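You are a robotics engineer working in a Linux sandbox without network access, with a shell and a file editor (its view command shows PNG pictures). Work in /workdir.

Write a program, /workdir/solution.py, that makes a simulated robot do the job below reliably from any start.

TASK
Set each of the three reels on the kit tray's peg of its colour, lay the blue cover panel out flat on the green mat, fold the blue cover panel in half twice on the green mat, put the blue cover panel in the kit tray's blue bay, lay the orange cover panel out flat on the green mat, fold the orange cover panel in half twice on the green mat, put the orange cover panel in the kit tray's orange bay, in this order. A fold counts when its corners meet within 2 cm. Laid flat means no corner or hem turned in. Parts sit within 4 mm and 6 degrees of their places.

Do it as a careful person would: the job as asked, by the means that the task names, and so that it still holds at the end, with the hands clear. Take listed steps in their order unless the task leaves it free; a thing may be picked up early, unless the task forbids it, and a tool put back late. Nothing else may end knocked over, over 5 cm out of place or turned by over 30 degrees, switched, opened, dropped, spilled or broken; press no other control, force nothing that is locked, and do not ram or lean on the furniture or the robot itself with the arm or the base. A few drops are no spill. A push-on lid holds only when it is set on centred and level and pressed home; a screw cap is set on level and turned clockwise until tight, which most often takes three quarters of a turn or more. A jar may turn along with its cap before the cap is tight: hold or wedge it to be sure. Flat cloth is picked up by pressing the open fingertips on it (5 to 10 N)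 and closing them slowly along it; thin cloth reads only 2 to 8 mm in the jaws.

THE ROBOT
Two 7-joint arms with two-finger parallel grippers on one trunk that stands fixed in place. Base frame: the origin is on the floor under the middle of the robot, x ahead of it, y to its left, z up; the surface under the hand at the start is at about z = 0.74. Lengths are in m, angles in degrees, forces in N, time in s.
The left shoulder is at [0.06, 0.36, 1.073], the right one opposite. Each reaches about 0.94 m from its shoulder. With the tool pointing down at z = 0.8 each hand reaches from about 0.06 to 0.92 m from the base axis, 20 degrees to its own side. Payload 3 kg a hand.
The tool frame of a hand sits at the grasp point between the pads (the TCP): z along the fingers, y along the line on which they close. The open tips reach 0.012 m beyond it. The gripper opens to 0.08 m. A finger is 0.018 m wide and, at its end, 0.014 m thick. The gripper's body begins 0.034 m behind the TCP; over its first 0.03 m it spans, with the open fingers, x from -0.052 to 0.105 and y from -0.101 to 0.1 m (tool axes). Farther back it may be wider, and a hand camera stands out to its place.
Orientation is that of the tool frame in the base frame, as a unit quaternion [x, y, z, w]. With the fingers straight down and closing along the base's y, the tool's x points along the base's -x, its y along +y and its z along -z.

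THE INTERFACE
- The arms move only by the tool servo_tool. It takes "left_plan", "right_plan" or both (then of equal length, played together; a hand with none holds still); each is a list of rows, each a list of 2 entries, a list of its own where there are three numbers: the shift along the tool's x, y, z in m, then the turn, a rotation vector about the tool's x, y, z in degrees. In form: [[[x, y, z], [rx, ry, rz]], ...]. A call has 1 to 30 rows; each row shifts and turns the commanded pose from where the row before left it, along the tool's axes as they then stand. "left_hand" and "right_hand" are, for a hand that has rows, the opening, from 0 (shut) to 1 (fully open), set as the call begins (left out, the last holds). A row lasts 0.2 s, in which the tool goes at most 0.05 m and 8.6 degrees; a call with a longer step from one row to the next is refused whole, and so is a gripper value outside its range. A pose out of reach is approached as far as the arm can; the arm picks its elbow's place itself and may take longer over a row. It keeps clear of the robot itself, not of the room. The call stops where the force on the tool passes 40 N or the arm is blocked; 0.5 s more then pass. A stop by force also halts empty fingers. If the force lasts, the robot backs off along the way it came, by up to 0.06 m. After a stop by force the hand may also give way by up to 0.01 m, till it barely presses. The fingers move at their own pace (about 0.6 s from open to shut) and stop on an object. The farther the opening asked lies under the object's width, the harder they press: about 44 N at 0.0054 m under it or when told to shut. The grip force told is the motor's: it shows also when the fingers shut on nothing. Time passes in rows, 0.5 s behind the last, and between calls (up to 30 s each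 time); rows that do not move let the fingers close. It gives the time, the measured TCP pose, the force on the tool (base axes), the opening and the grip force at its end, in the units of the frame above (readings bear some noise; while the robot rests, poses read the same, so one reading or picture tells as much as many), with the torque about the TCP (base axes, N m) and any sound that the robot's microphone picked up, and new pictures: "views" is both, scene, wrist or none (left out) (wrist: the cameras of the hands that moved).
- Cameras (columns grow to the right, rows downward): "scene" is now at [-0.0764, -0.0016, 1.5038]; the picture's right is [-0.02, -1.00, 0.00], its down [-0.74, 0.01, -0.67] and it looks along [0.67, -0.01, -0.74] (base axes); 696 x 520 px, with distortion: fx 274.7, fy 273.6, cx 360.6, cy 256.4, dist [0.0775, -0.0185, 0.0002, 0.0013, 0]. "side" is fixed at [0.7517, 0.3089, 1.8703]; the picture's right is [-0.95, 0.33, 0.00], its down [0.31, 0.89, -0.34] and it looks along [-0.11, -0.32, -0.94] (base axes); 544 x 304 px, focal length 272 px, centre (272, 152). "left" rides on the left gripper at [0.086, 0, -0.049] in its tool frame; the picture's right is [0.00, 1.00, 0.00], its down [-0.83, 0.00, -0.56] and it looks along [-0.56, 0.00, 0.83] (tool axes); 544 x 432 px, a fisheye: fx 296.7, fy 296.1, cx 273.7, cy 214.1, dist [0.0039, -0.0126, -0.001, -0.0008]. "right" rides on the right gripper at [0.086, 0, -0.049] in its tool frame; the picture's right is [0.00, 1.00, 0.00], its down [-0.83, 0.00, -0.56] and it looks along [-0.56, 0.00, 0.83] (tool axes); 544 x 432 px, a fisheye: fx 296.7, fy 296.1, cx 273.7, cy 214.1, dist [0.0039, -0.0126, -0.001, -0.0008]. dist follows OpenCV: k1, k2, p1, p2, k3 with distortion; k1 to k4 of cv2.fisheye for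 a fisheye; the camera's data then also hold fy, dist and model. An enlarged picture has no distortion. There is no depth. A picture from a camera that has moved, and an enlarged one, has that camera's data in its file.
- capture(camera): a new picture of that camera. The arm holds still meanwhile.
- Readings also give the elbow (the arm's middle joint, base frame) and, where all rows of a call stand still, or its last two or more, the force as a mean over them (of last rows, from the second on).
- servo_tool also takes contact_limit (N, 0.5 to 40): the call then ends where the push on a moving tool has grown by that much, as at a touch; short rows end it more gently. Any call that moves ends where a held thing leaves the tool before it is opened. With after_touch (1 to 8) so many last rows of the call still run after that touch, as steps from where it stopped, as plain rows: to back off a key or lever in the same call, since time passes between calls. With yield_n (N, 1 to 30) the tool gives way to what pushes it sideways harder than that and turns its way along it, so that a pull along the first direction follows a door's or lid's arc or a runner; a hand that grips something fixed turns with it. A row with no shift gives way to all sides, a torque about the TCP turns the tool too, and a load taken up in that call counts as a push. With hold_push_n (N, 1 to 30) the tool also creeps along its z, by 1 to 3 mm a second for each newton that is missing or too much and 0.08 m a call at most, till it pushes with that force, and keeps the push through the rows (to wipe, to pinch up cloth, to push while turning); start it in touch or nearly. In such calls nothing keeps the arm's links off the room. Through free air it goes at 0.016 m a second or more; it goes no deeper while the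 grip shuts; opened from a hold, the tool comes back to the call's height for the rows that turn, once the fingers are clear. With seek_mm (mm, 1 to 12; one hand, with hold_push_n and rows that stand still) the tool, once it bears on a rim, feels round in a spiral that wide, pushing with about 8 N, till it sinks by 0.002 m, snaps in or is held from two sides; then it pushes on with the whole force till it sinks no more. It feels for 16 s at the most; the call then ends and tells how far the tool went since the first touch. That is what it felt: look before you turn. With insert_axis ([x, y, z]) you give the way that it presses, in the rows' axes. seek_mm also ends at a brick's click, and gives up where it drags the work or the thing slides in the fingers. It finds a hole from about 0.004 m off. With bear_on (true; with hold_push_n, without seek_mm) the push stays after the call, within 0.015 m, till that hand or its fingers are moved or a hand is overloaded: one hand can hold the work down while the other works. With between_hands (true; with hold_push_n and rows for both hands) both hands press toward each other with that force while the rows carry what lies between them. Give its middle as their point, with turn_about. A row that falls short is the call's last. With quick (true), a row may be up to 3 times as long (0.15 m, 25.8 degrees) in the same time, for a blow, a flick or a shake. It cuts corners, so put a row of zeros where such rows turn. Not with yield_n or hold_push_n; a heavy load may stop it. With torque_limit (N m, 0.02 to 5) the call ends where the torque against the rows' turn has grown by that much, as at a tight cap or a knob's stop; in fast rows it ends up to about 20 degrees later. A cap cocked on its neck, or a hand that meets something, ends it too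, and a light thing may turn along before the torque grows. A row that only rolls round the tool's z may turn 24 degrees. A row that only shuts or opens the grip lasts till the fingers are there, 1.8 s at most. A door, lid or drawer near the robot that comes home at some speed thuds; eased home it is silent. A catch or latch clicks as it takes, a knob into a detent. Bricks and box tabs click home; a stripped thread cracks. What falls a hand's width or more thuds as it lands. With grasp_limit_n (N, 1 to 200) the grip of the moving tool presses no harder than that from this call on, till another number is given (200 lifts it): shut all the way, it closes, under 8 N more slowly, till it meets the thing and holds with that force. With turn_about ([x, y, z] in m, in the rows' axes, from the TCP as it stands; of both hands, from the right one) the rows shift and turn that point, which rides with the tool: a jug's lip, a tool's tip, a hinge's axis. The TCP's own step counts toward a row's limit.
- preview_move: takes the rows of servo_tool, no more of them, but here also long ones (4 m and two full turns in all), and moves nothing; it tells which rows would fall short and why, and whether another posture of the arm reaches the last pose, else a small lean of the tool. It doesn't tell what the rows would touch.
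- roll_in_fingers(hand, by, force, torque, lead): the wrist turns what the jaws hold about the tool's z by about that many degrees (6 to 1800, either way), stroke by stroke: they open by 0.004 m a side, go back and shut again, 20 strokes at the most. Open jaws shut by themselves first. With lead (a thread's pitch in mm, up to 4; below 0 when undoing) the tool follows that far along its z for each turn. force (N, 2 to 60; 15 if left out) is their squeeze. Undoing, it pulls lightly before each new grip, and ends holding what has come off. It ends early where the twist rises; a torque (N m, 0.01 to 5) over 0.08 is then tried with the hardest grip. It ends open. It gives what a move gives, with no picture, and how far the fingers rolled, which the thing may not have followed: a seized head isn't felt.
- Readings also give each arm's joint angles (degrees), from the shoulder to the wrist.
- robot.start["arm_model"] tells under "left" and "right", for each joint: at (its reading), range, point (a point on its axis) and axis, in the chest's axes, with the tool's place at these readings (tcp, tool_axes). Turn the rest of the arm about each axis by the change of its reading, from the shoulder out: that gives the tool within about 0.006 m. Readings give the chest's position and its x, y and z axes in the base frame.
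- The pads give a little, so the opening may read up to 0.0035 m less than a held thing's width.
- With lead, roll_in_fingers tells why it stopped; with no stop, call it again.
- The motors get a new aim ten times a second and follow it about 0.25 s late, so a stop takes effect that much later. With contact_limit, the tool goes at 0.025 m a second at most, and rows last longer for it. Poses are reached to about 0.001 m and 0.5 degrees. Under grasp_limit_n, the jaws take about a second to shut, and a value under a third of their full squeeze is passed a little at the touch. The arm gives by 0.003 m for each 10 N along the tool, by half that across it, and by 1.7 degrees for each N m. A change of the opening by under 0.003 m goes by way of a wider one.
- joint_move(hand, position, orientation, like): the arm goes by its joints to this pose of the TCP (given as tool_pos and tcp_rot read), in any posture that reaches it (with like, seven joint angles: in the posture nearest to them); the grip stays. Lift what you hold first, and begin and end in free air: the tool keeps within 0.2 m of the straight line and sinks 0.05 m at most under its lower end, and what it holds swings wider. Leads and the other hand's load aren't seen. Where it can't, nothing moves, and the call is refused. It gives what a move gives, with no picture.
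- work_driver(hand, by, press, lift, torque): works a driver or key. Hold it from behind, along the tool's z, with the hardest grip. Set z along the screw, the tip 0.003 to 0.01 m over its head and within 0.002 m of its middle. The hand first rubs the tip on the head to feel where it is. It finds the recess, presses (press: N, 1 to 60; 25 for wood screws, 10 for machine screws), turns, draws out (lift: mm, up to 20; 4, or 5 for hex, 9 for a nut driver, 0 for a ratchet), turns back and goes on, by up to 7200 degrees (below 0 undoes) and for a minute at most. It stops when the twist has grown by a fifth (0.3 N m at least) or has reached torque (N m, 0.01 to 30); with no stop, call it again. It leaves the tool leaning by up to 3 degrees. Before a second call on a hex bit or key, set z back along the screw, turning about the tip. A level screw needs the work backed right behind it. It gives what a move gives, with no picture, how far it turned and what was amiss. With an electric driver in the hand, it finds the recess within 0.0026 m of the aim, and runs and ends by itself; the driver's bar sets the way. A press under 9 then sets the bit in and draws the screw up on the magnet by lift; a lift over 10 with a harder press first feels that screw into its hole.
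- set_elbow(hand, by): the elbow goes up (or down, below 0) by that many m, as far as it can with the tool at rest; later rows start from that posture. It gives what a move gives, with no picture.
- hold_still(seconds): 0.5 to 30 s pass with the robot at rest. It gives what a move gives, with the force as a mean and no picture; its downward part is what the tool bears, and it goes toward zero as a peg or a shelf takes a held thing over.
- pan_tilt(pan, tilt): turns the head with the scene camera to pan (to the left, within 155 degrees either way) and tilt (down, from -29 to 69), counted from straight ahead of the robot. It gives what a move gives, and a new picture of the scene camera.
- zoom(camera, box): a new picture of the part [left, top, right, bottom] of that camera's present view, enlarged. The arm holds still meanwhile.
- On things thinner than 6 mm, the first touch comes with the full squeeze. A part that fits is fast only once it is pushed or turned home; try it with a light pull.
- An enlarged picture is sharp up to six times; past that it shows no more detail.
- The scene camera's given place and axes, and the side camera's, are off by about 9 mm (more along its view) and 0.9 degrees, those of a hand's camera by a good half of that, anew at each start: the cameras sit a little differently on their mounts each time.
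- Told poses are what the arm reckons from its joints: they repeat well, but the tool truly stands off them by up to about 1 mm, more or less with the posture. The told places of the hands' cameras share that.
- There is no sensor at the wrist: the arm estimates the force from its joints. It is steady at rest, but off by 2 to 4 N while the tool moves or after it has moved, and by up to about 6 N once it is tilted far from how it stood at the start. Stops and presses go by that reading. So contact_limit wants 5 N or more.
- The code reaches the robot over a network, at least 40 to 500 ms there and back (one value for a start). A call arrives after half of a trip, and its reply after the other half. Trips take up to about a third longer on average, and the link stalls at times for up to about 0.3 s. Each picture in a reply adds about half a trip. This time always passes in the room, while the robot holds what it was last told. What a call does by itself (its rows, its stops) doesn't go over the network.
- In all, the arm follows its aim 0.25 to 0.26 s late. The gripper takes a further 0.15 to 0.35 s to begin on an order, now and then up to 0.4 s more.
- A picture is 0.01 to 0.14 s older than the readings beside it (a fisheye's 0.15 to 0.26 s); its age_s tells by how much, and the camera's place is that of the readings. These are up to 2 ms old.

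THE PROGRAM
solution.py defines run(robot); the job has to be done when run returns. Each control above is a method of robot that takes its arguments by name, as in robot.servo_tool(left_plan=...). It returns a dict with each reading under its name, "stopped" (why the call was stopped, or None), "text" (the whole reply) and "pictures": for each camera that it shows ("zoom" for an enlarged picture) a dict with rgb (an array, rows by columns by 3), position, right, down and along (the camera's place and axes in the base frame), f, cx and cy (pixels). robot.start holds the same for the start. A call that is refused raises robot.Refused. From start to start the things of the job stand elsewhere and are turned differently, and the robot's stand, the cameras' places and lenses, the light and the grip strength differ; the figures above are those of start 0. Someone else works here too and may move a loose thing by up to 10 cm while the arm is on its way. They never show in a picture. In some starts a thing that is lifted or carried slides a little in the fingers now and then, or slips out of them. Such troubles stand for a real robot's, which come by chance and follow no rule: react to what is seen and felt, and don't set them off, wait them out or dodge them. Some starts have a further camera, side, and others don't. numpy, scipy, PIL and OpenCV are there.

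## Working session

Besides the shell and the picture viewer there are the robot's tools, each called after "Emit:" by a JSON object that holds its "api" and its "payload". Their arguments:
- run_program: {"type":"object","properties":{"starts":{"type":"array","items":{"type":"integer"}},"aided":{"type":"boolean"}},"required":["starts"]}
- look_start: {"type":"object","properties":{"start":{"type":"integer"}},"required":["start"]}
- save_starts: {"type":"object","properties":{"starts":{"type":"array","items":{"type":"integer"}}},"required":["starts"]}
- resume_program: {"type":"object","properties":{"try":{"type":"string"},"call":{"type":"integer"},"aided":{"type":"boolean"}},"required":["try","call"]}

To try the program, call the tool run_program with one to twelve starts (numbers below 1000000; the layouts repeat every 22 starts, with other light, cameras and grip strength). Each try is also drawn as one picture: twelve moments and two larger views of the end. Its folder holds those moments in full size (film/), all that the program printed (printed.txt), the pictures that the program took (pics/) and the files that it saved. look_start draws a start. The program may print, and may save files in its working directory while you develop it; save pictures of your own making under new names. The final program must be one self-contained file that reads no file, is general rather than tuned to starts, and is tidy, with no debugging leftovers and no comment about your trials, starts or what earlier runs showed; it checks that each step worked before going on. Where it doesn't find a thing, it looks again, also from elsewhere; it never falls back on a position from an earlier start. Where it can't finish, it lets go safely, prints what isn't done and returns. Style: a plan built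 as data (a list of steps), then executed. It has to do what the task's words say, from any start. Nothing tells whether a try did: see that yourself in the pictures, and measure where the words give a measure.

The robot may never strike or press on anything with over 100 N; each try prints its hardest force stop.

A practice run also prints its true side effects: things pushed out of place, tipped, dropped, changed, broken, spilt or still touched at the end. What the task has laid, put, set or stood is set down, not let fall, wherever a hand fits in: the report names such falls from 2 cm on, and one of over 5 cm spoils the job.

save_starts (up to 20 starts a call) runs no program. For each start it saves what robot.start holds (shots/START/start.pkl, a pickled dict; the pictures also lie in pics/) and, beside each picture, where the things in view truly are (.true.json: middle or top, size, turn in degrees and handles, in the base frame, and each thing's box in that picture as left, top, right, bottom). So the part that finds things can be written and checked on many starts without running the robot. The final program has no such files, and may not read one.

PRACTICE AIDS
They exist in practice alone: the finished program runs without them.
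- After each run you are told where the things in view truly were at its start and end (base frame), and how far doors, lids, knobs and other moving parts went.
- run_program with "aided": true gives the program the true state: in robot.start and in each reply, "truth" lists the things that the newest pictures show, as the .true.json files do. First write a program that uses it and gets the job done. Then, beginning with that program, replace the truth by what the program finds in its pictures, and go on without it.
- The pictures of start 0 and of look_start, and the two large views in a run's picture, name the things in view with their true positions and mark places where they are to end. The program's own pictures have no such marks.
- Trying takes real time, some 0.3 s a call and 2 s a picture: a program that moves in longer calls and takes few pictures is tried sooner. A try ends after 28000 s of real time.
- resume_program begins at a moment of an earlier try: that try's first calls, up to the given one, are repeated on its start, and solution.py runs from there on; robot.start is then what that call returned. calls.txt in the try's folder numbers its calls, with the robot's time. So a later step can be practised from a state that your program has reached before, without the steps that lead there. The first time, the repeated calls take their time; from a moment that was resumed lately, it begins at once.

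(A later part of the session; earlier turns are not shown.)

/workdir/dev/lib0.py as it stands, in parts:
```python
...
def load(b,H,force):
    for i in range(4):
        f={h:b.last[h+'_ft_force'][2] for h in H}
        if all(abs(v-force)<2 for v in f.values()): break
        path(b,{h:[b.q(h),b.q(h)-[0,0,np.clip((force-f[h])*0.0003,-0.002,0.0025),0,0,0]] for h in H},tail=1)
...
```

```bash
cd /workdir
grep MOVE runs/059_start62/trace.txt | cut -c500-1200; for r in 045_start2 046_start2 046_start6 046_start20 047_start40 047_start172; do echo "== $r"; grep -E "take|mount|reel|STOP" runs/$r/trace.txt | cut -c1-190 | head -14; done; python3 - <<'EOF'
import pickle,glob
s=pickle.load(open('/workdir/shots/18/start.pkl','rb'))
import pprint; pprint.pprint(s['arm_model']['right'],width=200)
EOF
```

```text
1.3001] right_tool_pos: [0.693, -0.527, 0.7644] right_tcp_rot: [1.0, 0.031, 0.001, -0.001] right_ft_force: [0.7,  [([-57.6, 61.4, 49.4, 96.7, -58.4, 51.4, -166.5], [0.275, -0.5821, 1.177])]
== 045_start2
[17 t22 w36] take black r:84,-119,28 y63 r0.56 F-1 w48.4
[18 t24 w38] STOP ['mount_reel', 'set_reel', 'carry_out'] stopped in row 8 (right hand): the held thing left the tool; the commanded pose is now the measured one
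[18 t24 w38] mount_reel TROUBLE a move was stopped in row 8 (right hand): the held thing left the tool; the commanded pose is now the measured one
[26 t34 w52] take black r:76,-114,28 y64 r0.55 F0 w48.0
[34 t47 w77] mounted black
[34 t47 w77] == set reel 1 of 3 on its peg True
[41 t56 w92] take blue r:79,-12,41 y72 r0.62 F0 w35.5
[49 t68 w121] mounted blue
[49 t68 w121] == set reel 2 of 3 on its peg True
[56 t77 w136] take orange r:267,-78,39 y73 r0.73 F2 w35.1
[64 t88 w164] mounted orange
[64 t88 w164] == set reel 3 of 3 on its peg True
[91 t125 w262] STOP ['slide', 'bring', 'lay_flat'] stopped in row 4 (left hand): the force on the tool passed its limit at 40 N (the readings are from after the 
[99 t135 w291] STOP ['slide', 'bring', 'lay_flat'] stopped in row 2 (left hand): the force on the tool passed its limit at 40 N (the readings are from after the 
== 046_start2
[17 t22 w34] take black r:83,-119,28 y64 r0.55 F-0 w48.4
[25 t33 w53] mounted black
[25 t33 w53] == set reel 1 of 3 on its peg True
[32 t43 w66] take blue r:78,-13,42 y72 r0.62 F0 w35.5
[40 t55 w84] mounted blue
[40 t55 w84] == set reel 2 of 3 on its peg True
[47 t65 w96] take orange r:268,-76,40 y73 r0.74 F1 w35.1
[55 t76 w122] mounted orange
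[55 t76 w122] == set reel 3 of 3 on its peg True
[97 t136 w255] STOP sink row 7 (left hand): the force on the tool passed its limit at 40 N (th l:-105,17,15 y-3 r0.39 F-0 w55.0 r:125,6,15 y177 r0.66 F0 w55.0
[98 t138 w260] STOP sink row 4 (left hand): the force on the tool passed its limit at 40 N (th l:-106,17,16 y-3 r0.39 F1 w55.0 r:125,6,15 y177 r0.66 F2 w55.0
[99 t138 w263] STOP sink row 1 (left hand): the force on the tool passed its limit at 40 N (th l:-106,17,15 y-3 r0.39 F0 w55.0 r:125,6,15 y177 r0.66 F2 w55.0
== 046_start6
[17 t23 w36] take orange r:194,-114,39 y81 r0.61 F1 w34.8
[26 t36 w58] mounted orange
[26 t36 w58] == set reel 1 of 3 on its peg True
[33 t46 w70] take blue r:219,-45,40 y85 r0.66 F2 w34.5
[34 t47 w72] STOP mount_reel row 7 (right hand): the held thing left the tool; the commanded pose  r:211,-92,150 y85 r0.63 F2 w0.0
[34 t47 w72] mount_reel TROUBLE a move was stopped in row 7 (right hand): the held thing left the tool; the commanded pose is now the measured one r:211,-92,150 y85 r0.63 F2 w0.0
[42 t59 w90] take black r:287,49,26 y90 r0.76 F2 w48.0
[52 t74 w127] mounted black
[52 t74 w127] == set reel 2 of 3 on its peg True
[55 t75 w133] == set reel 3 of 3 on its peg False
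== 046_start20
[17 t26 w39] take black r:57,-29,28 y120 r0.68 F1 w48.6
[26 t39 w61] mounted black
[26 t39 w61] == set reel 1 of 3 on its peg True
[34 t50 w75] take orange r:246,-141,37 y197 r0.81 F2 w35.7
[43 t63 w91] take orange r:119,-141,42 y110 r0.69 F2 w35.7
[51 t74 w112] mounted orange
[51 t74 w112] == set reel 2 of 3 on its peg True
[59 t85 w130] take blue l:292,83,38 y-197 r0.86 F-0 w35.6
[69 t102 w156] take blue r:119,-1,42 y120 r0.75 F2 w34.9
[77 t115 w186] mounted blue
[77 t115 w186] == set reel 3 of 3 on its peg True
== 047_start40
[17 t22 w29] take orange r:232,-153,39 y101 r0.67 F0 w34.7
[18 t24 w31] STOP mount_reel row 7 (right hand): the held thing left the tool; the commanded pose  r:197,-187,152 y99 r0.63 F2 w0.0
[18 t24 w31] mount_reel TROUBLE a move was stopped in row 7 (right hand): the held thing left the tool; the commanded pose is now the measured one r:197,-187,152 y99 r0.63 F2 w0.0
[26 t35 w42] take black r:215,22,26 y-6 r0.71 F1 w49.6
[32 t48 w60] STOP mount_reel row 3 (right hand): it sank and bears again, or is held from two side r:84,-375,52 y94 r0.52 F2 w49.6
[36 t51 w66] mounted black
[36 t51 w66] == set reel 1 of 3 on its peg True
[44 t62 w81] take blue r:300,6,36 y201 r0.78 F2 w34.5
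[53 t74 w99] take blue r:269,-11,40 y95 r0.75 F2 w35.5
[61 t86 w123] mounted blue
[61 t86 w123] == set reel 2 of 3 on its peg True
[64 t88 w129] == set reel 3 of 3 on its peg False
== 047_start172
[17 t26 w31] take orange r:230,-153,41 y101 r0.67 F-0 w34.5
[26 t40 w52] mounted orange
[26 t40 w52] == set reel 1 of 3 on its peg True
[33 t52 w65] take black r:217,21,26 y-5 r0.71 F1 w49.5
[39 t66 w90] STOP mount_reel row 3 (right hand): it sank and bears again, or is held from two side r:82,-374,51 y93 r0.52 F0 w49.5
[43 t70 w98] mounted black
[43 t70 w98] == set reel 2 of 3 on its peg True
[51 t82 w119] take blue r:299,5,37 y201 r0.78 F0 w34.5
[60 t96 w139] take blue r:270,-10,40 y96 r0.75 F0 w35.5
[61 t99 w145] STOP mount_reel row 14 (right hand): the held thing left the tool; the commanded pose 
[61 t99 w145] mount_reel TROUBLE a move was stopped in row 14 (right hand): the held thing left the tool; the commanded pose is now the measured one 
[64 t102 w150] == set reel 3 of 3 on its peg False
[112 t193 w434] STOP iron row 8 (right hand): the force on the tool passed its limit at 40 N (t r:-55,-63,15 y91 r0.43 F1 w80.0
[160 t267 w786] STOP scoop2 row 2 (right hand): the held thing left the tool; the commanded pose  r:2,5,15 y92 r0.52 F0 w9.5
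{'at': [4.5, 0.6, 1.06, 120.96, -0.02, 58.43, 5.57],
 'axis': [[0.0, 0.0, 1.0], [-0.0785, 0.9969, 0.0], [0.0104, 0.0008, 0.9999], [-0.0969, 0.9953, 0.0002], [0.8481, 0.0826, -0.5234], [-0.097, 0.9953, 0.0], [0.0002, 0.0, -1.0]],
 'point': [[0.06, -0.36, 0.0], [0.06, -0.36, 0.0], [0.0633, -0.3597, 0.316], [0.1454, -0.3517, 0.3151], [0.514, -0.3158, 0.1844], [0.514, -0.3158, 0.1844], [0.6016, -0.3073, 0.0775]],
 'range': [[-164.0, 164.0], [-99.0, 99.0], [-164.0, 164.0], [6.0, 174.0], [-164.0, 164.0], [-33.0, 179.0], [-209.0, 119.0]],
 'slides': [False, False, False, False, False, False, False],
 'tcp': [0.6017, -0.3073, -0.0225],
 'tool_axes': [[-1.0, 0.0, -0.0002], [0.0, 1.0, 0.0], [0.0002, 0.0, -1.0]]}
```

```bash
cd /workdir && wc -l src/*.py dev/*.py && cat src/a_base.py src/b_eyes.py
```

```text
   210 src/a_base.py
   165 src/b_eyes.py
   143 src/c_find.py
    81 src/d_bench.py
   112 src/e_reels.py
    83 src/f_tray.py
   211 src/g_cloth.py
    35 src/z_plan.py
    34 dev/cam.py
     7 dev/crop.py
    73 dev/d1.py
    10 dev/d2.py
     9 dev/data.py
    25 dev/e1.py
    50 dev/e10.py
    49 dev/e11.py
    11 dev/e12.py
    17 dev/e13.py
    43 dev/e14.py
    47 dev/e15.py
    55 dev/e16.py
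    18 dev/e2.py
     8 dev/e3.py
    17 dev/e4.py
     5 dev/e5.py
    17 dev/e6.py
    28 dev/e7.py
    45 dev/e8.py
    24 dev/e9.py
    66 dev/hook.py
   293 dev/lib0.py
   280 dev/lib1.py
    14 dev/mkres.py
     1 dev/mode.py
    10 dev/mont.py
     2 dev/quick.py
    10 dev/res.py
    16 dev/sheet.py
     3 dev/sol.py
    12 dev/summ.py
    14 dev/t1.py
    15 dev/t2.py
    22 dev/t3.py
    11 dev/t4.py
    13 dev/tab.py
   106 dev/x1.py
    48 dev/x2.py
    26 dev/x3.py
    56 dev/x4.py
    20 dev/x5.py
    34 dev/x6.py
    17 dev/x7.py
  2721 total
"""Kit job: three reels onto their pegs, two cover panels folded twice and put into their bays."""
import itertools
import math

import cv2
import numpy as np
from scipy.optimize import least_squares
from scipy.spatial.transform import Rotation

# Sizes of the furniture, the parts and the robot (m).
TABLE_Z, MAT_Z = 0.740, 0.742
MAT_HALF = np.array([0.160, 0.195])
MAT_LINES = np.linspace(-0.148, 0.148, 7), np.linspace(-0.183, 0.183, 8)
TABLE_FROM_MAT = np.array([[-0.19, -0.60], [0.51, 0.58]])
PANEL = np.array([0.28, 0.34])
LAYER = 0.0009
TRAY_HALF = np.array([0.118, 0.206])
BAY_Z, STRIP_Z, PEG_Z = 0.744, 0.766, 0.810
BAY_AT = {'blue': -0.1155, 'orange': 0.1155}
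BAY_MARK_HALF = np.array([0.088, 0.0665])
PEG_AT = {'blue': -0.0785, 'black': 0.0, 'orange': 0.0785}
REELS = {'orange': (0.018, 0.050), 'blue': (0.018, 0.050), 'black': (0.025, 0.034)}  # radius, height
HANDS = ('left', 'right')
SIDE = {'left': 1, 'right': -1}
SHOULDER = {hand: np.array([0.06, 0.36 * SIDE[hand]]) for hand in HANDS}
REACH = 0.77  # from the shoulder, with the tool upright near the table
TIP = 0.0124  # height of the TCP when the fingertips touch a surface
GIVE = 0.0003  # how far the arm gives along the tool for each newton
CAMERA = np.array([0.086, 0, -0.049])
HAND_BOXES = np.array([[[-0.010, -0.060, -0.3], [0.010, 0.060, 0.012]], [[-0.052, -0.101, -0.3], [0.105, 0.101, -0.034]]])
DOWN = Rotation.from_quat([0, 1, 0, 0])
REST = [[0, 0, 0], [0, 0, 0]]
SQUARE = np.array([[-1, -1], [1, -1], [1, 1], [-1, 1]])  # near right, far right, far left, near left
INSET, AIM, ALONG, DEPTH, SLANT, BIAS = 0.028, (0.002, 0.003), 0.085, 0.046, 30, np.array([0.002, 0.006])


class Trouble(Exception):
    """A step did not go as it should."""


def length(v):
    return float(np.linalg.norm(v))


def unit(v):
    return np.asarray(v, float) / length(v)


def heading(v):
    return math.degrees(math.atan2(v[1], v[0]))


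def towards(degrees):
    return np.array([math.cos(math.radians(degrees)), math.sin(math.radians(degrees))])


def turned(points, degrees):
    return np.asarray(points, float) @ np.array([towards(degrees), towards(degrees + 90)])


def wrap(degrees, middle=0.0, period=360.0):
    return (degrees - middle + period / 2) % period - period / 2 + middle


def ring(radius, count=12):
    return radius * np.array([towards(360 * i / count) for i in range(count)])


def at_height(xy, z):
    xy = np.asarray(xy, float)
    return np.concatenate([xy, np.broadcast_to(z, xy.shape[:-1])[..., None]], -1)


def pose(xy, z, yaw=0.0, pitch=0.0, roll=0.0):
    """Tool pointing down. At yaw 0 the camera is on the robot's side and the jaws close along y;
    a positive pitch swings the fingers to the camera's side."""
    return np.array([xy[0], xy[1], z, yaw, pitch, roll], float)


def raised(q, dz, shift=(0, 0)):
    return q + [*shift, dz, 0, 0, 0]


def attitude(q):
    return Rotation.from_euler('z', q[3], degrees=True) * DOWN * Rotation.from_euler('YX', q[4:], degrees=True)


def reach(hand, xy):
    return length(np.asarray(xy)[:2] - SHOULDER[hand])


def easy_yaw(hand, xy):
    """The yaw in the middle of the wrist's range, which spans 164 degrees to either side."""
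    return heading(np.asarray(xy)[:2] - SHOULDER[hand]) - 45 * SIDE[hand]


def twist(hand, q):
    return abs(wrap(q[3] - easy_yaw(hand, q)))


def clearance(q, points):
    """How far the open hand stays from these points on its way down to a pose."""
    local = attitude(q).inv().apply(points - q[:3])
    return min(np.maximum(low - local, local - high).max(1).min() for low, high in HAND_BOXES)


class Arms:
    """Moves the two hands through poses given in the base frame."""

    def __init__(self, robot):
        self.robot = robot
        self.state = dict(robot.start)
        self.middle = 0.0

    def call(self, control, **arguments):
        try:
            reply = getattr(self.robot, control)(**arguments)
        except self.robot.Refused as refusal:
            raise Trouble(f'{control} was refused: {refusal}') from refusal
        self.state.update(reply)
        return reply

    def at(self, hand):
        place, turn = self.state[hand + '_tool_pos'], Rotation.from_quat(self.state[hand + '_tcp_rot'])
        yaw = wrap(heading(turn.as_matrix()[:2, 1]) - 90, easy_yaw(hand, place))
        tilt = (attitude(pose(place, 0, yaw)).inv() * turn).as_euler('YXZ', degrees=True)
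        return np.array([*place, yaw, *tilt[:2]])

    def width(self, hand):
        return self.state[hand + '_gripper_width']

    def push(self, hand):
        return self.state[hand + '_ft_force'][2]

    def play(self, ways, rest=0, jaws=None, **options):
        """One row from each pose of a hand's way to the next. Tells why it stopped, if it did."""
        rows = {}
        for hand, way in ways.items():
            rows[hand] = []
            for a, b in zip(way[:-1], way[1:]):
                back = attitude(a).inv()
                rows[hand].append([back.apply(b[:3] - a[:3]).tolist(),
                                   (back * attitude(b)).as_rotvec(degrees=True).tolist()])
            rows[hand] += [REST] * rest
            if jaws is not None:
                options[hand + '_hand'] = float(np.clip(jaws / 0.08, 0, 1))
        for first in range(0, max(map(len, rows.values())), 30):
            reply = self.call('servo_tool', **{hand + '_plan': r[first:first + 30] for hand, r in rows.items()}, **options)
            if reply['stopped']:
                return reply['stopped']
        return None

    def glide(self, goals, step=0.045, turn=8.0, **options):
        """Goes through each hand's list of poses in straight lines, the hands in step."""
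        ways = {hand: [self.at(hand)] for hand in goals}
        for leg in zip(*goals.values()):
            leg = [pose(q, q[2], wrap(q[3], easy_yaw(hand, q)), *q[4:]) for hand, q in zip(goals, leg)]
            shifts = [goal - way[-1] for goal, way in zip(leg, ways.values())]
            count = max(max(length(d[:3]) / step, length(d[3:]) / turn) for d in shifts)
            for goal, way in zip(leg, ways.values()):
                way.extend(np.linspace(way[-1], goal, max(1, math.ceil(count - 1e-6)) + 1)[1:])
        return self.play(ways, **options)

    def move(self, goals, **options):
        """A glide that has to arrive."""
        stopped = self.glide(goals, **options)
        if stopped:
            raise Trouble('a move was ' + stopped)
        for hand, way in goals.items():
            if length(self.at(hand)[:3] - way[-1][:3]) > 0.012:
                raise Trouble(f'the {hand} hand fell short of {np.round(way[-1], 3)}')

    def go(self, hand, *way, **options):
        self.move({hand: way}, **options)

    def feel(self, hand, goal):
        """Down to a pose, slowly. Tells whether something firm stopped the hand before it."""
        for _ in range(4):
            before = self.at(hand)[2]
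            if not self.glide({hand: [goal]}, contact_limit=6) or self.at(hand)[2] < goal[2] + 0.002:
                return False
            if self.push(hand) > 5 or before - self.at(hand)[2] < 0.002:
                break
        return True

    def wait(self, hands, rows=1, **options):
        return self.play({hand: [] for hand in hands}, rest=rows, **options)

    def lift(self, hands, z, **options):
        """Straight up to that height, unless the hand is higher already."""
        goals = {hand: [raised(self.at(hand), z - self.at(hand)[2])] for hand in hands if self.at(hand)[2] < z - 0.005}
        if goals:
            self.glide(goals, **options)

    def travel(self, goals, **options):
        """Empty hands, briskly, above everything on the table."""
        self.lift(goals, 0.86)
        self.move({hand: [q, q] for hand, q in goals.items()}, step=0.08, turn=16.0, quick=True, **options)

    def park(self, hands=HANDS):
        """Clear of the table and of the head camera's view of it."""
        goals = {hand: pose((0.53, self.middle + 0.32 * SIDE[hand]), 1.17, -70 * SIDE[hand]) for hand in hands}
        goals = {hand: q for hand, q in goals.items() if length(self.at(hand)[:3] - q[:3]) > 0.05}
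        if goals:
            self.travel(goals, jaws=0.08)

    def alone(self, hand, q, **options):
        """One hand travels to its work once the other is out of the way."""
        self.park([other for other in HANDS if other != hand])
        self.travel({hand: q}, **options)


class View:
    """A picture and the geometry of its camera, whose mounting error (shift, turn) is taken out."""

    def __init__(self, picture, error):
        self.picture = picture
        self.told = np.array([picture['right'], picture['down'], picture['along']], float)
        self.place = picture['position'] + error[:3] @ self.told
        self.axes = Rotation.from_rotvec(error[3:]).as_matrix() @ self.told

    def pixels(self, points):
        """Column and row of each point; far outside the picture for those that the lens cannot see."""
        p = self.picture
        x, y, z = np.moveaxis((points - self.place) @ self.axes.T, -1, 0)
        aside = np.hypot(x, y) + 1e-12
        angle = np.arctan2(aside, z)
        k = p.get('dist', np.zeros(5))
        if p.get('model') == 'fisheye':
            gain = angle * np.polyval([*k[3::-1], 1], angle ** 2)
        else:
            slope = np.tan(np.minimum(angle, 1.1))
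            gain = slope * np.polyval([k[1], k[0], 1], slope ** 2)
        spots = np.stack([p['cx'] + p['f'] * gain * x / aside, p['cy'] + p.get('fy', p['f']) * gain * y / aside], -1)
        return np.where(angle[..., None] < 1.05, spots, -1e4)

    def colours(self, points):
        spots = self.pixels(points).astype(np.float32)
        return cv2.remap(self.picture['rgb'], spots[..., 0], spots[..., 1], cv2.INTER_LINEAR).astype(np.float32)

    def onto(self, points, z):
        """Where the lines of sight through these points meet the level z."""
        rays = np.asarray(points) - self.place
        return self.place[:2] + rays[..., :2] * (z - self.place[2]) / rays[..., 2:]


class Chart:
    """A level rectangle of the room as a view shows it, straightened: columns along x, rows along y."""

    def __init__(self, view, low, high, z, grain):
        self.low, self.grain = np.asarray(low, float), grain
        xs, ys = (np.arange(a, b, grain) for a, b in zip(low, high))
        self.xy = np.stack(np.meshgrid(xs, ys), -1)
        self.rgb = view.colours(at_height(self.xy, z))
        self.bright = self.rgb.mean(-1)

    def disc(self, across):
        return cv2.getStructuringElement(cv2.MORPH_ELLIPSE, (2 * round(across / self.grain / 2) + 1,) * 2)

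    def mask(self, colour):
        return tinted(self.rgb, colour).astype(np.uint8)

    def opened(self, mask, across):
        """Without whatever is narrower than that."""
        return cv2.morphologyEx(mask, cv2.MORPH_OPEN, self.disc(across))

    def closed(self, mask, across):
        return cv2.morphologyEx(mask, cv2.MORPH_CLOSE, self.disc(across))

    def outlines(self, mask):
        """The rims of the mask's patches, the largest first."""
        rims = cv2.findContours(mask, cv2.RETR_EXTERNAL, cv2.CHAIN_APPROX_NONE)[0]
        return [self.low + self.grain * rim[:, 0] for rim in sorted(rims, key=cv2.contourArea, reverse=True)]


def tinted(rgb, colour):
    """Which pixels have that colour, in any light."""
    total = rgb.sum(-1)
    if colour == 'black':
        return (total > 0) & (rgb.max(-1) < 75) & (np.ptp(rgb, axis=-1) < 18)
    channel, least = {'orange': (0, 0.22), 'green': (1, 0.065), 'blue': (2, 0.13)}[colour]
    return 1.5 * rgb[..., channel] - 0.5 * total > least * (total + 30)


def find_mat(view, low, high):
    """The mat's middle, from its near, far and right edges; a panel may hide the left one."""
    chart = Chart(view, low, high, MAT_Z, 0.002)
    green = chart.xy[chart.opened(chart.closed(chart.mask('green'), 0.004), 0.008) > 0]
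    if len(green) < 2000:
        raise Trouble('the green mat is not to be seen')
    green = green[np.all(np.abs(green - np.median(green, 0)) < 2 * MAT_HALF, 1)]
    return np.array([(green[:, 0].min() + green[:, 0].max()) / 2, green[:, 1].min() + MAT_HALF[1]])


def grid_marks(view, near):
    """Points on the mat's printed lines: where each seems to be, across which axis its line lies, and how far out."""
    middle = find_mat(view, near - MAT_HALF - 0.06, near + MAT_HALF + 0.06)
    chart = Chart(view, middle - MAT_HALF - 0.01, middle + MAT_HALF + 0.01, MAT_Z, 0.001)
    bare = cv2.erode(chart.closed(chart.mask('green'), 0.005), chart.disc(0.010)) > 0
    marks = []
    for axis in (0, 1):
        blur = lambda wide: cv2.GaussianBlur(chart.bright, (0, 0), sigmaX=(wide, 4)[axis], sigmaY=(4, wide)[axis])
        ridge = (blur(1.0) + 5) / (blur(2.5) + 5) - 1
        before, after = np.roll(ridge, 1, 1 - axis), np.roll(ridge, -1, 1 - axis)
        crest = bare & (ridge > 0.003 + 4 * np.median(np.abs(ridge[bare]))) & (ridge > before) & (ridge >= after)
        crest &= np.indices(ridge.shape)[axis] % 8 == 0
        xy = chart.xy[crest]
        xy[:, axis] += chart.grain * (after - before)[crest] / (2 * (2 * ridge - before - after)[crest])
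        lines = middle[axis] + MAT_LINES[axis]
        nearest = np.abs(xy[:, axis, None] - lines).argmin(1)
        marks += [(*p, axis, MAT_LINES[axis][i]) for p, i in zip(xy, nearest) if abs(p[axis] - lines[i]) < 0.014]
    return np.reshape(marks, (-1, 4))


def calibrate(sightings, mat):
    """The mat's middle and each camera's mounting error, from (camera, picture, grid marks) of several views."""
    cameras = sorted({camera for camera, _, _ in sightings})
    spread = np.tile([0.006] * 3 + [0.012] * 3, len(cameras))

    def misfit(guess):
        errors = dict(zip(cameras, guess[2:].reshape(-1, 6)))
        parts = [guess[2:] / spread * 0.5]
        for camera, picture, marks in sightings:
            view = View(picture, errors[camera])
            rays = (at_height(marks[:, :2], MAT_Z) - picture['position']) @ view.told.T @ view.axes
            off = view.onto(view.place + rays, MAT_Z) - guess[:2]
            parts.append((np.where(marks[:, 2], off[:, 1], off[:, 0]) - marks[:, 3]) / 0.001)
        return np.concatenate(parts)

    guess = np.concatenate([mat, np.zeros_like(spread)])
    for loss in ('soft_l1', 'cauchy'):
        fit = least_squares(misfit, guess, loss=loss, f_scale=0.7, x_scale=0.01)
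        guess = fit.x
    if min(len(marks) for _, _, marks in sightings) < 40 or np.median(np.abs(fit.fun)) > 0.8:
        raise Trouble("the cameras do not agree on the mat's grid")
    return guess[:2], dict(zip(cameras, guess[2:].reshape(-1, 6)))


class Eyes:
    """Takes pictures with the head camera and the hand cameras."""

    def __init__(self, arms):
        self.arms = arms
        self.errors = {camera: np.zeros(6) for camera in ('scene', *HANDS)}
        self.wide = arms.state['pictures']['scene']

    def camera(self, name):
        return View(self.arms.call('capture', camera=name)['pictures'][name], self.errors[name])

    def head(self, low, high):
        """An enlarged picture of that rectangle of the table."""
        spots = View(self.wide, self.errors['scene']).pixels(at_height(np.where(SQUARE > 0, high, low), MAT_Z))
        last = np.array(self.wide['rgb'].shape[1::-1]) - 1
        box = np.clip([spots.min(0) - 4, spots.max(0) + 4], 0, last)
        return View(self.arms.call('zoom', camera='scene', box=box.astype(int).ravel().tolist())['pictures']['zoom'],
                    self.errors['scene'])

    def above(self, hand, xy, height, yaw, pitch=25.0):
        """A picture from straight above a place."""
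        q = pose(xy, MAT_Z + height, yaw, pitch)
        q[:3] -= attitude(q).apply(CAMERA)
        self.arms.alone(hand, q, jaws=0.08)
        return self.camera(hand)

    def calibrate(self, rise):
        """Finds the mat and, on its printed grid, how each camera really sits. Gives the mat's middle."""
        self.arms.park()
        mat = find_mat(self.camera('scene'), (0.2, -0.6), (1.0, 0.6))
        views = [('scene', self.head(mat - 0.22, mat + 0.22))]
        for hand, yaw, back in (('left', -90, 0.04), ('right', 180, 0.05), ('right', 0, 0.05)):
            self.arms.alone(hand, pose(mat - back * towards(yaw), 0.95 + rise, yaw), jaws=0.08)
            views.append((hand, self.camera(hand)))
        sightings = [(camera, view.picture, grid_marks(View(view.picture, np.zeros(6)), mat)) for camera, view in views]
        mat, self.errors = calibrate(sightings, mat)
        return mat
```

```bash
cd /workdir && cat src/c_find.py src/d_bench.py
```

```text
class Tray:
    """The tray's pose. Its x runs along the pegs, its y from the blue bay to the orange one."""

    def __init__(self, middle, yaw):
        self.middle, self.yaw = np.asarray(middle, float), yaw

    def place(self, points):
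        return self.middle + turned(points, self.yaw)

    def local(self, xy):
        return turned(np.asarray(xy) - self.middle, -self.yaw)

    def peg(self, colour):
        return self.place((PEG_AT[colour], 0))

    def corners(self):
        return self.place(TRAY_HALF * SQUARE)

    def walls(self):
        corners = self.corners()
        return np.concatenate([np.linspace(a, b, 20, endpoint=False) for a, b in zip(corners, np.roll(corners, 1, 0))])

    def apart(self, other):
        return np.linalg.norm(self.corners() - other.corners(), axis=1).max()

    def gap(self, xy):
        """How far outside the tray's walls a point is."""
        return (np.abs(self.local(xy)) - TRAY_HALF).max(-1)


def bay_marks(view, low, high, rise, grain):
    """The thin blue and orange lines that a view shows, as masks of a chart of the bays' floor."""
    chart = Chart(view, low, high, BAY_Z + rise, grain)
    masks = {colour: chart.mask(colour) for colour in BAY_AT}
    return chart, {colour: mask & ~cv2.dilate(chart.opened(mask, 0.016), chart.disc(0.008)) for colour, mask in masks.items()}


def search_tray(view, low, high):
    """A rough pose: where the two coloured frames on the bays' floor match best."""
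    chart, masks = bay_marks(view, low, high, 0, 0.002)
    masks = {colour: cv2.resize(mask.astype(np.float32), None, fx=1 / 3, fy=1 / 3, interpolation=cv2.INTER_AREA)
             for colour, mask in masks.items()}
    best = (-1, None)
    for yaw in range(0, 360, 3):
        match = 0
        for colour, mask in masks.items():
            frame = np.zeros((81, 81), np.float32)
            corners = turned(BAY_MARK_HALF * SQUARE + (0, BAY_AT[colour]), yaw) / 0.006 + 40
            cv2.polylines(frame, [np.int32(np.round(corners))], True, 1)
            match = match + np.sqrt(np.abs(cv2.filter2D(mask, -1, cv2.blur(frame, (2, 2)), borderType=cv2.BORDER_CONSTANT)))
        _, most, _, spot = cv2.minMaxLoc(match)
        if most > best[0]:
            best = most, Tray(chart.low + 0.006 * np.array(spot), yaw)
    return best[1]


def fit_tray(view, near, rise):
    """The exact pose close to a rough one, or None if the frames are not there."""
    chart, masks = bay_marks(view, near.middle - 0.24, near.middle + 0.24, rise, 0.001)
    xy = np.concatenate([chart.xy[mask > 0][::5] for mask in masks.values()])
    bays = np.concatenate([np.tile((0, BAY_AT[colour]), (len(chart.xy[mask > 0][::5]), 1)) for colour, mask in masks.items()])
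    beyond = lambda guess: np.abs(Tray(guess[:2], guess[2]).local(xy) - bays) - BAY_MARK_HALF
    guess = np.array([*near.middle, near.yaw])
    for band in (0.02, 0.008, 0.005):
        close = np.abs(beyond(guess).max(1)) < band
        sides = beyond(guess)[close].argmax(1)
        if min(np.sum(sides == 0), np.sum(sides == 1)) < 120:
            return None
        guess = least_squares(lambda g: beyond(g)[close].max(1), guess, loss='soft_l1', f_scale=0.003, x_scale=[1, 1, 400]).x
    off = np.abs(beyond(guess).max(1))
    return Tray(guess[:2], guess[2]) if np.sum(off < 0.005) > 0.85 * np.sum(off < 0.015) else None


def reel_shows(view, colour, xy, foot):
    """Whether an upright reel's white top and, unless seen from right above, its coloured side are at that place."""
    radius, height = REELS[colour]
    top = view.colours(at_height(xy + ring(0.66 * radius, 24)[None], foot + height))
    white = top.min(-1)
    if white.min() < 0.55 * np.percentile(top.max(-1), 75) or white.min() < 45:
        return False
    sight = view.place - (*xy, foot + height)
    if np.hypot(*sight[:2]) < 0.55 * sight[2]:
        return True
    facing = xy + np.array([0.92 * radius * towards(heading(sight) + a) for a in (-25, 0, 25)])
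    side = view.colours(np.stack([at_height(facing, foot + share * height) for share in (0.3, 0.45, 0.6)]))
    return tinted(side, colour).mean() > 0.65


def find_reel(view, colour, low, high, foot):
    """The middle of an upright reel, by the dark bore in its white top, or None."""
    chart = Chart(view, np.asarray(low) - 0.02, np.asarray(high) + 0.02, foot + REELS[colour][1], 0.001)
    white = cv2.GaussianBlur(chart.rgb.min(-1), (0, 0), 1.5)
    around = np.min([np.roll(white, np.int32(np.round(step)), (0, 1)) for step in ring(11)], 0)
    depth = ((around - white) / (around + 20))[20:-20, 20:-20]
    peaks = np.argwhere((depth > 0.2) & (depth == cv2.dilate(depth, chart.disc(0.02))))
    for row, column in sorted(peaks + 20, key=lambda p: -depth[p[0] - 20, p[1] - 20]):
        patch = np.s_[row - 9:row + 10, column - 9:column + 10]
        dark = np.clip(0.7 * around[row, column] + 0.3 * white[row, column] - white[patch], 0, None) * chart.disc(0.018)
        xy = np.average(chart.xy[patch].reshape(-1, 2), 0, np.minimum(dark, 0.5 * dark.max()).ravel())
        if reel_shows(view, colour, xy, foot):
            return xy
    return None


class Sheet:
    """The outline of a panel, flat or folded, taken as a four-cornered thing turned about as hinted."""

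    def __init__(self, rim, hint=0.0):
        self.rim = rim
        self.area = cv2.contourArea(np.float32(rim))
        yaw = wrap(cv2.minAreaRect(np.float32(rim))[2], hint, 90)
        self.corners = rim[np.argmax(turned(rim, -yaw) @ SQUARE.T, 0)]
        self.middle = self.corners.mean(0)
        self.yaw = heading(self.corners[[1, 2]].sum(0) - self.corners[[0, 3]].sum(0))
        self.size = np.ptp(self.local(rim), axis=0)

    def local(self, xy):
        return turned(np.asarray(xy) - self.middle, -self.yaw)

    def inside(self, xy):
        """How far within the outline a point is."""
        return cv2.pointPolygonTest(np.float32(self.rim), tuple(map(float, xy)), True)

    def edge(self, start, direction):
        """Where a line from a point within leaves the outline."""
        local = turned(self.rim - start, -direction)
        return start + local[np.abs(local[:, 1]) < 0.004, 0].max() * towards(direction)

    def is_flat(self):
        """Spread to its full size, with all four corners out."""
        diagonals = np.linalg.norm(self.corners[:2] - self.corners[2:], axis=1)
        return (self.area > 0.965 * PANEL.prod() and diagonals.sum() > 2 * length(PANEL) - 0.014
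                and self.size.prod() < 1.2 * PANEL.prod())


def find_sheet(view, colour, low, high, hint=0.0, z=MAT_Z + LAYER):
    """The largest patch of that colour, or None if it is too small to be a panel."""
    chart = Chart(view, low, high, z, 0.001)
    mask = chart.closed(chart.mask(colour), 0.004)
    rims = chart.outlines(mask & cv2.dilate(chart.opened(mask, 0.014), chart.disc(0.010)))
    return Sheet(rims[0], hint) if rims and cv2.contourArea(np.float32(rims[0])) > 0.008 else None


class Bench:
    """The robot at the table, and what it knows of the things there."""

    def __init__(self, robot):
        self.arms = Arms(robot)
        self.eyes = Eyes(self.arms)
        self.mat = self.table = self.tray = self.tray_home = None
        self.reels = {}  # colour: where it stands on the table
        self.mounted = set()
        self.picked = {}  # hand: the pose in which it took what it holds
        self.looks = 0

    def find_mat(self):
        if self.looks:
            self.eyes.wide = self.arms.call('pan_tilt', pan=8 * (-1) ** self.looks, tilt=48)['pictures']['scene']
        self.looks += 1
        self.mat = self.eyes.calibrate(rise=0.03 * (self.looks - 1))
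        self.table = self.mat + TABLE_FROM_MAT
        self.arms.middle = self.mat[1]

    def on_mat(self, xy):
        """How far within the mat's edge a point is."""
        return (MAT_HALF - np.abs(np.asarray(xy)[..., :2] - self.mat)).min(-1)

    def floor(self, xy):
        return MAT_Z if self.on_mat(xy) > 0 else TABLE_Z

    def rise(self, tray):
        """By how much the mat lifts the tray."""
        return (MAT_Z - TABLE_Z) * min(1.0, 3 * np.mean(self.on_mat(tray.walls()) > 0))

    def overview(self):
        """Looks over the whole table and finds the tray."""
        self.arms.park()
        view = self.eyes.head(*self.table)
        if not (self.track_tray(view, 0.3) if self.tray else None):
            self.tray = search_tray(view, *self.table)
            if not self.track_tray(view, 0.3):
                raise Trouble('the tray is not to be seen')
        return view

    def track_tray(self, view, within=0.04):
        """Renews the tray's pose: by its two thread reels once they are on, as panels will hide the frames."""
        rise, tray = self.rise(self.tray), None
        if {'blue', 'orange'} <= self.mounted:
            blue, orange = (find_reel(view, colour, self.tray.peg(colour) - within, self.tray.peg(colour) + within, STRIP_Z + rise)
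                            for colour in ('blue', 'orange'))
            if blue is not None and orange is not None and abs(length(orange - blue) - 2 * PEG_AT['orange']) < 0.008:
                tray = Tray((blue + orange) / 2, heading(orange - blue))
        tray = tray or fit_tray(view, self.tray, rise)
        self.tray = tray or self.tray
        return tray is not None

    def obstacles(self, without=None, tray=None):
        """The highest points of what stands on the table, and the room's wall at its right end."""
        tray = tray or self.tray
        points = [at_height(tray.walls(), STRIP_Z + 0.002),
                  at_height(np.linspace(self.table[0], (self.table[1, 0], self.table[0, 1]), 24) - (0, 0.015), 0.9)]
        for colour, (radius, height) in REELS.items():
            points.append(at_height(tray.peg(colour) + ring(radius if colour in self.mounted else 0.004), PEG_Z + 0.008))
            if colour in self.reels and colour != without:
                points.append(at_height(self.reels[colour] + ring(radius), MAT_Z + height))
        return np.concatenate(points)

    def let_go(self, hands, jaws=0.08, z=0.86):
        self.arms.wait(hands, 1, jaws=jaws)
        self.picked = {hand: q for hand, q in self.picked.items() if hand not in hands}
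        self.arms.lift(hands, z)

    def recover(self):
        """After trouble: sets down what is still held where it was taken, and clears the hands."""
        held = {hand: q for hand, q in self.picked.items() if self.arms.width(hand) > 0.0008}
        if held:
            heights = {hand: max(self.arms.at(hand)[2] - q[2], 0.006) for hand, q in held.items()}
            self.arms.glide({hand: [raised(q, heights[hand]), raised(q, 0.012)] for hand, q in held.items()}, step=0.025)
            self.arms.glide({hand: [raised(q, 0.001)] for hand, q in held.items()}, contact_limit=6)
        for hand in HANDS:
            if hand in self.picked or self.arms.at(hand)[2] < 0.85:
                self.let_go([hand], jaws=self.arms.width(hand) + 0.02)
```

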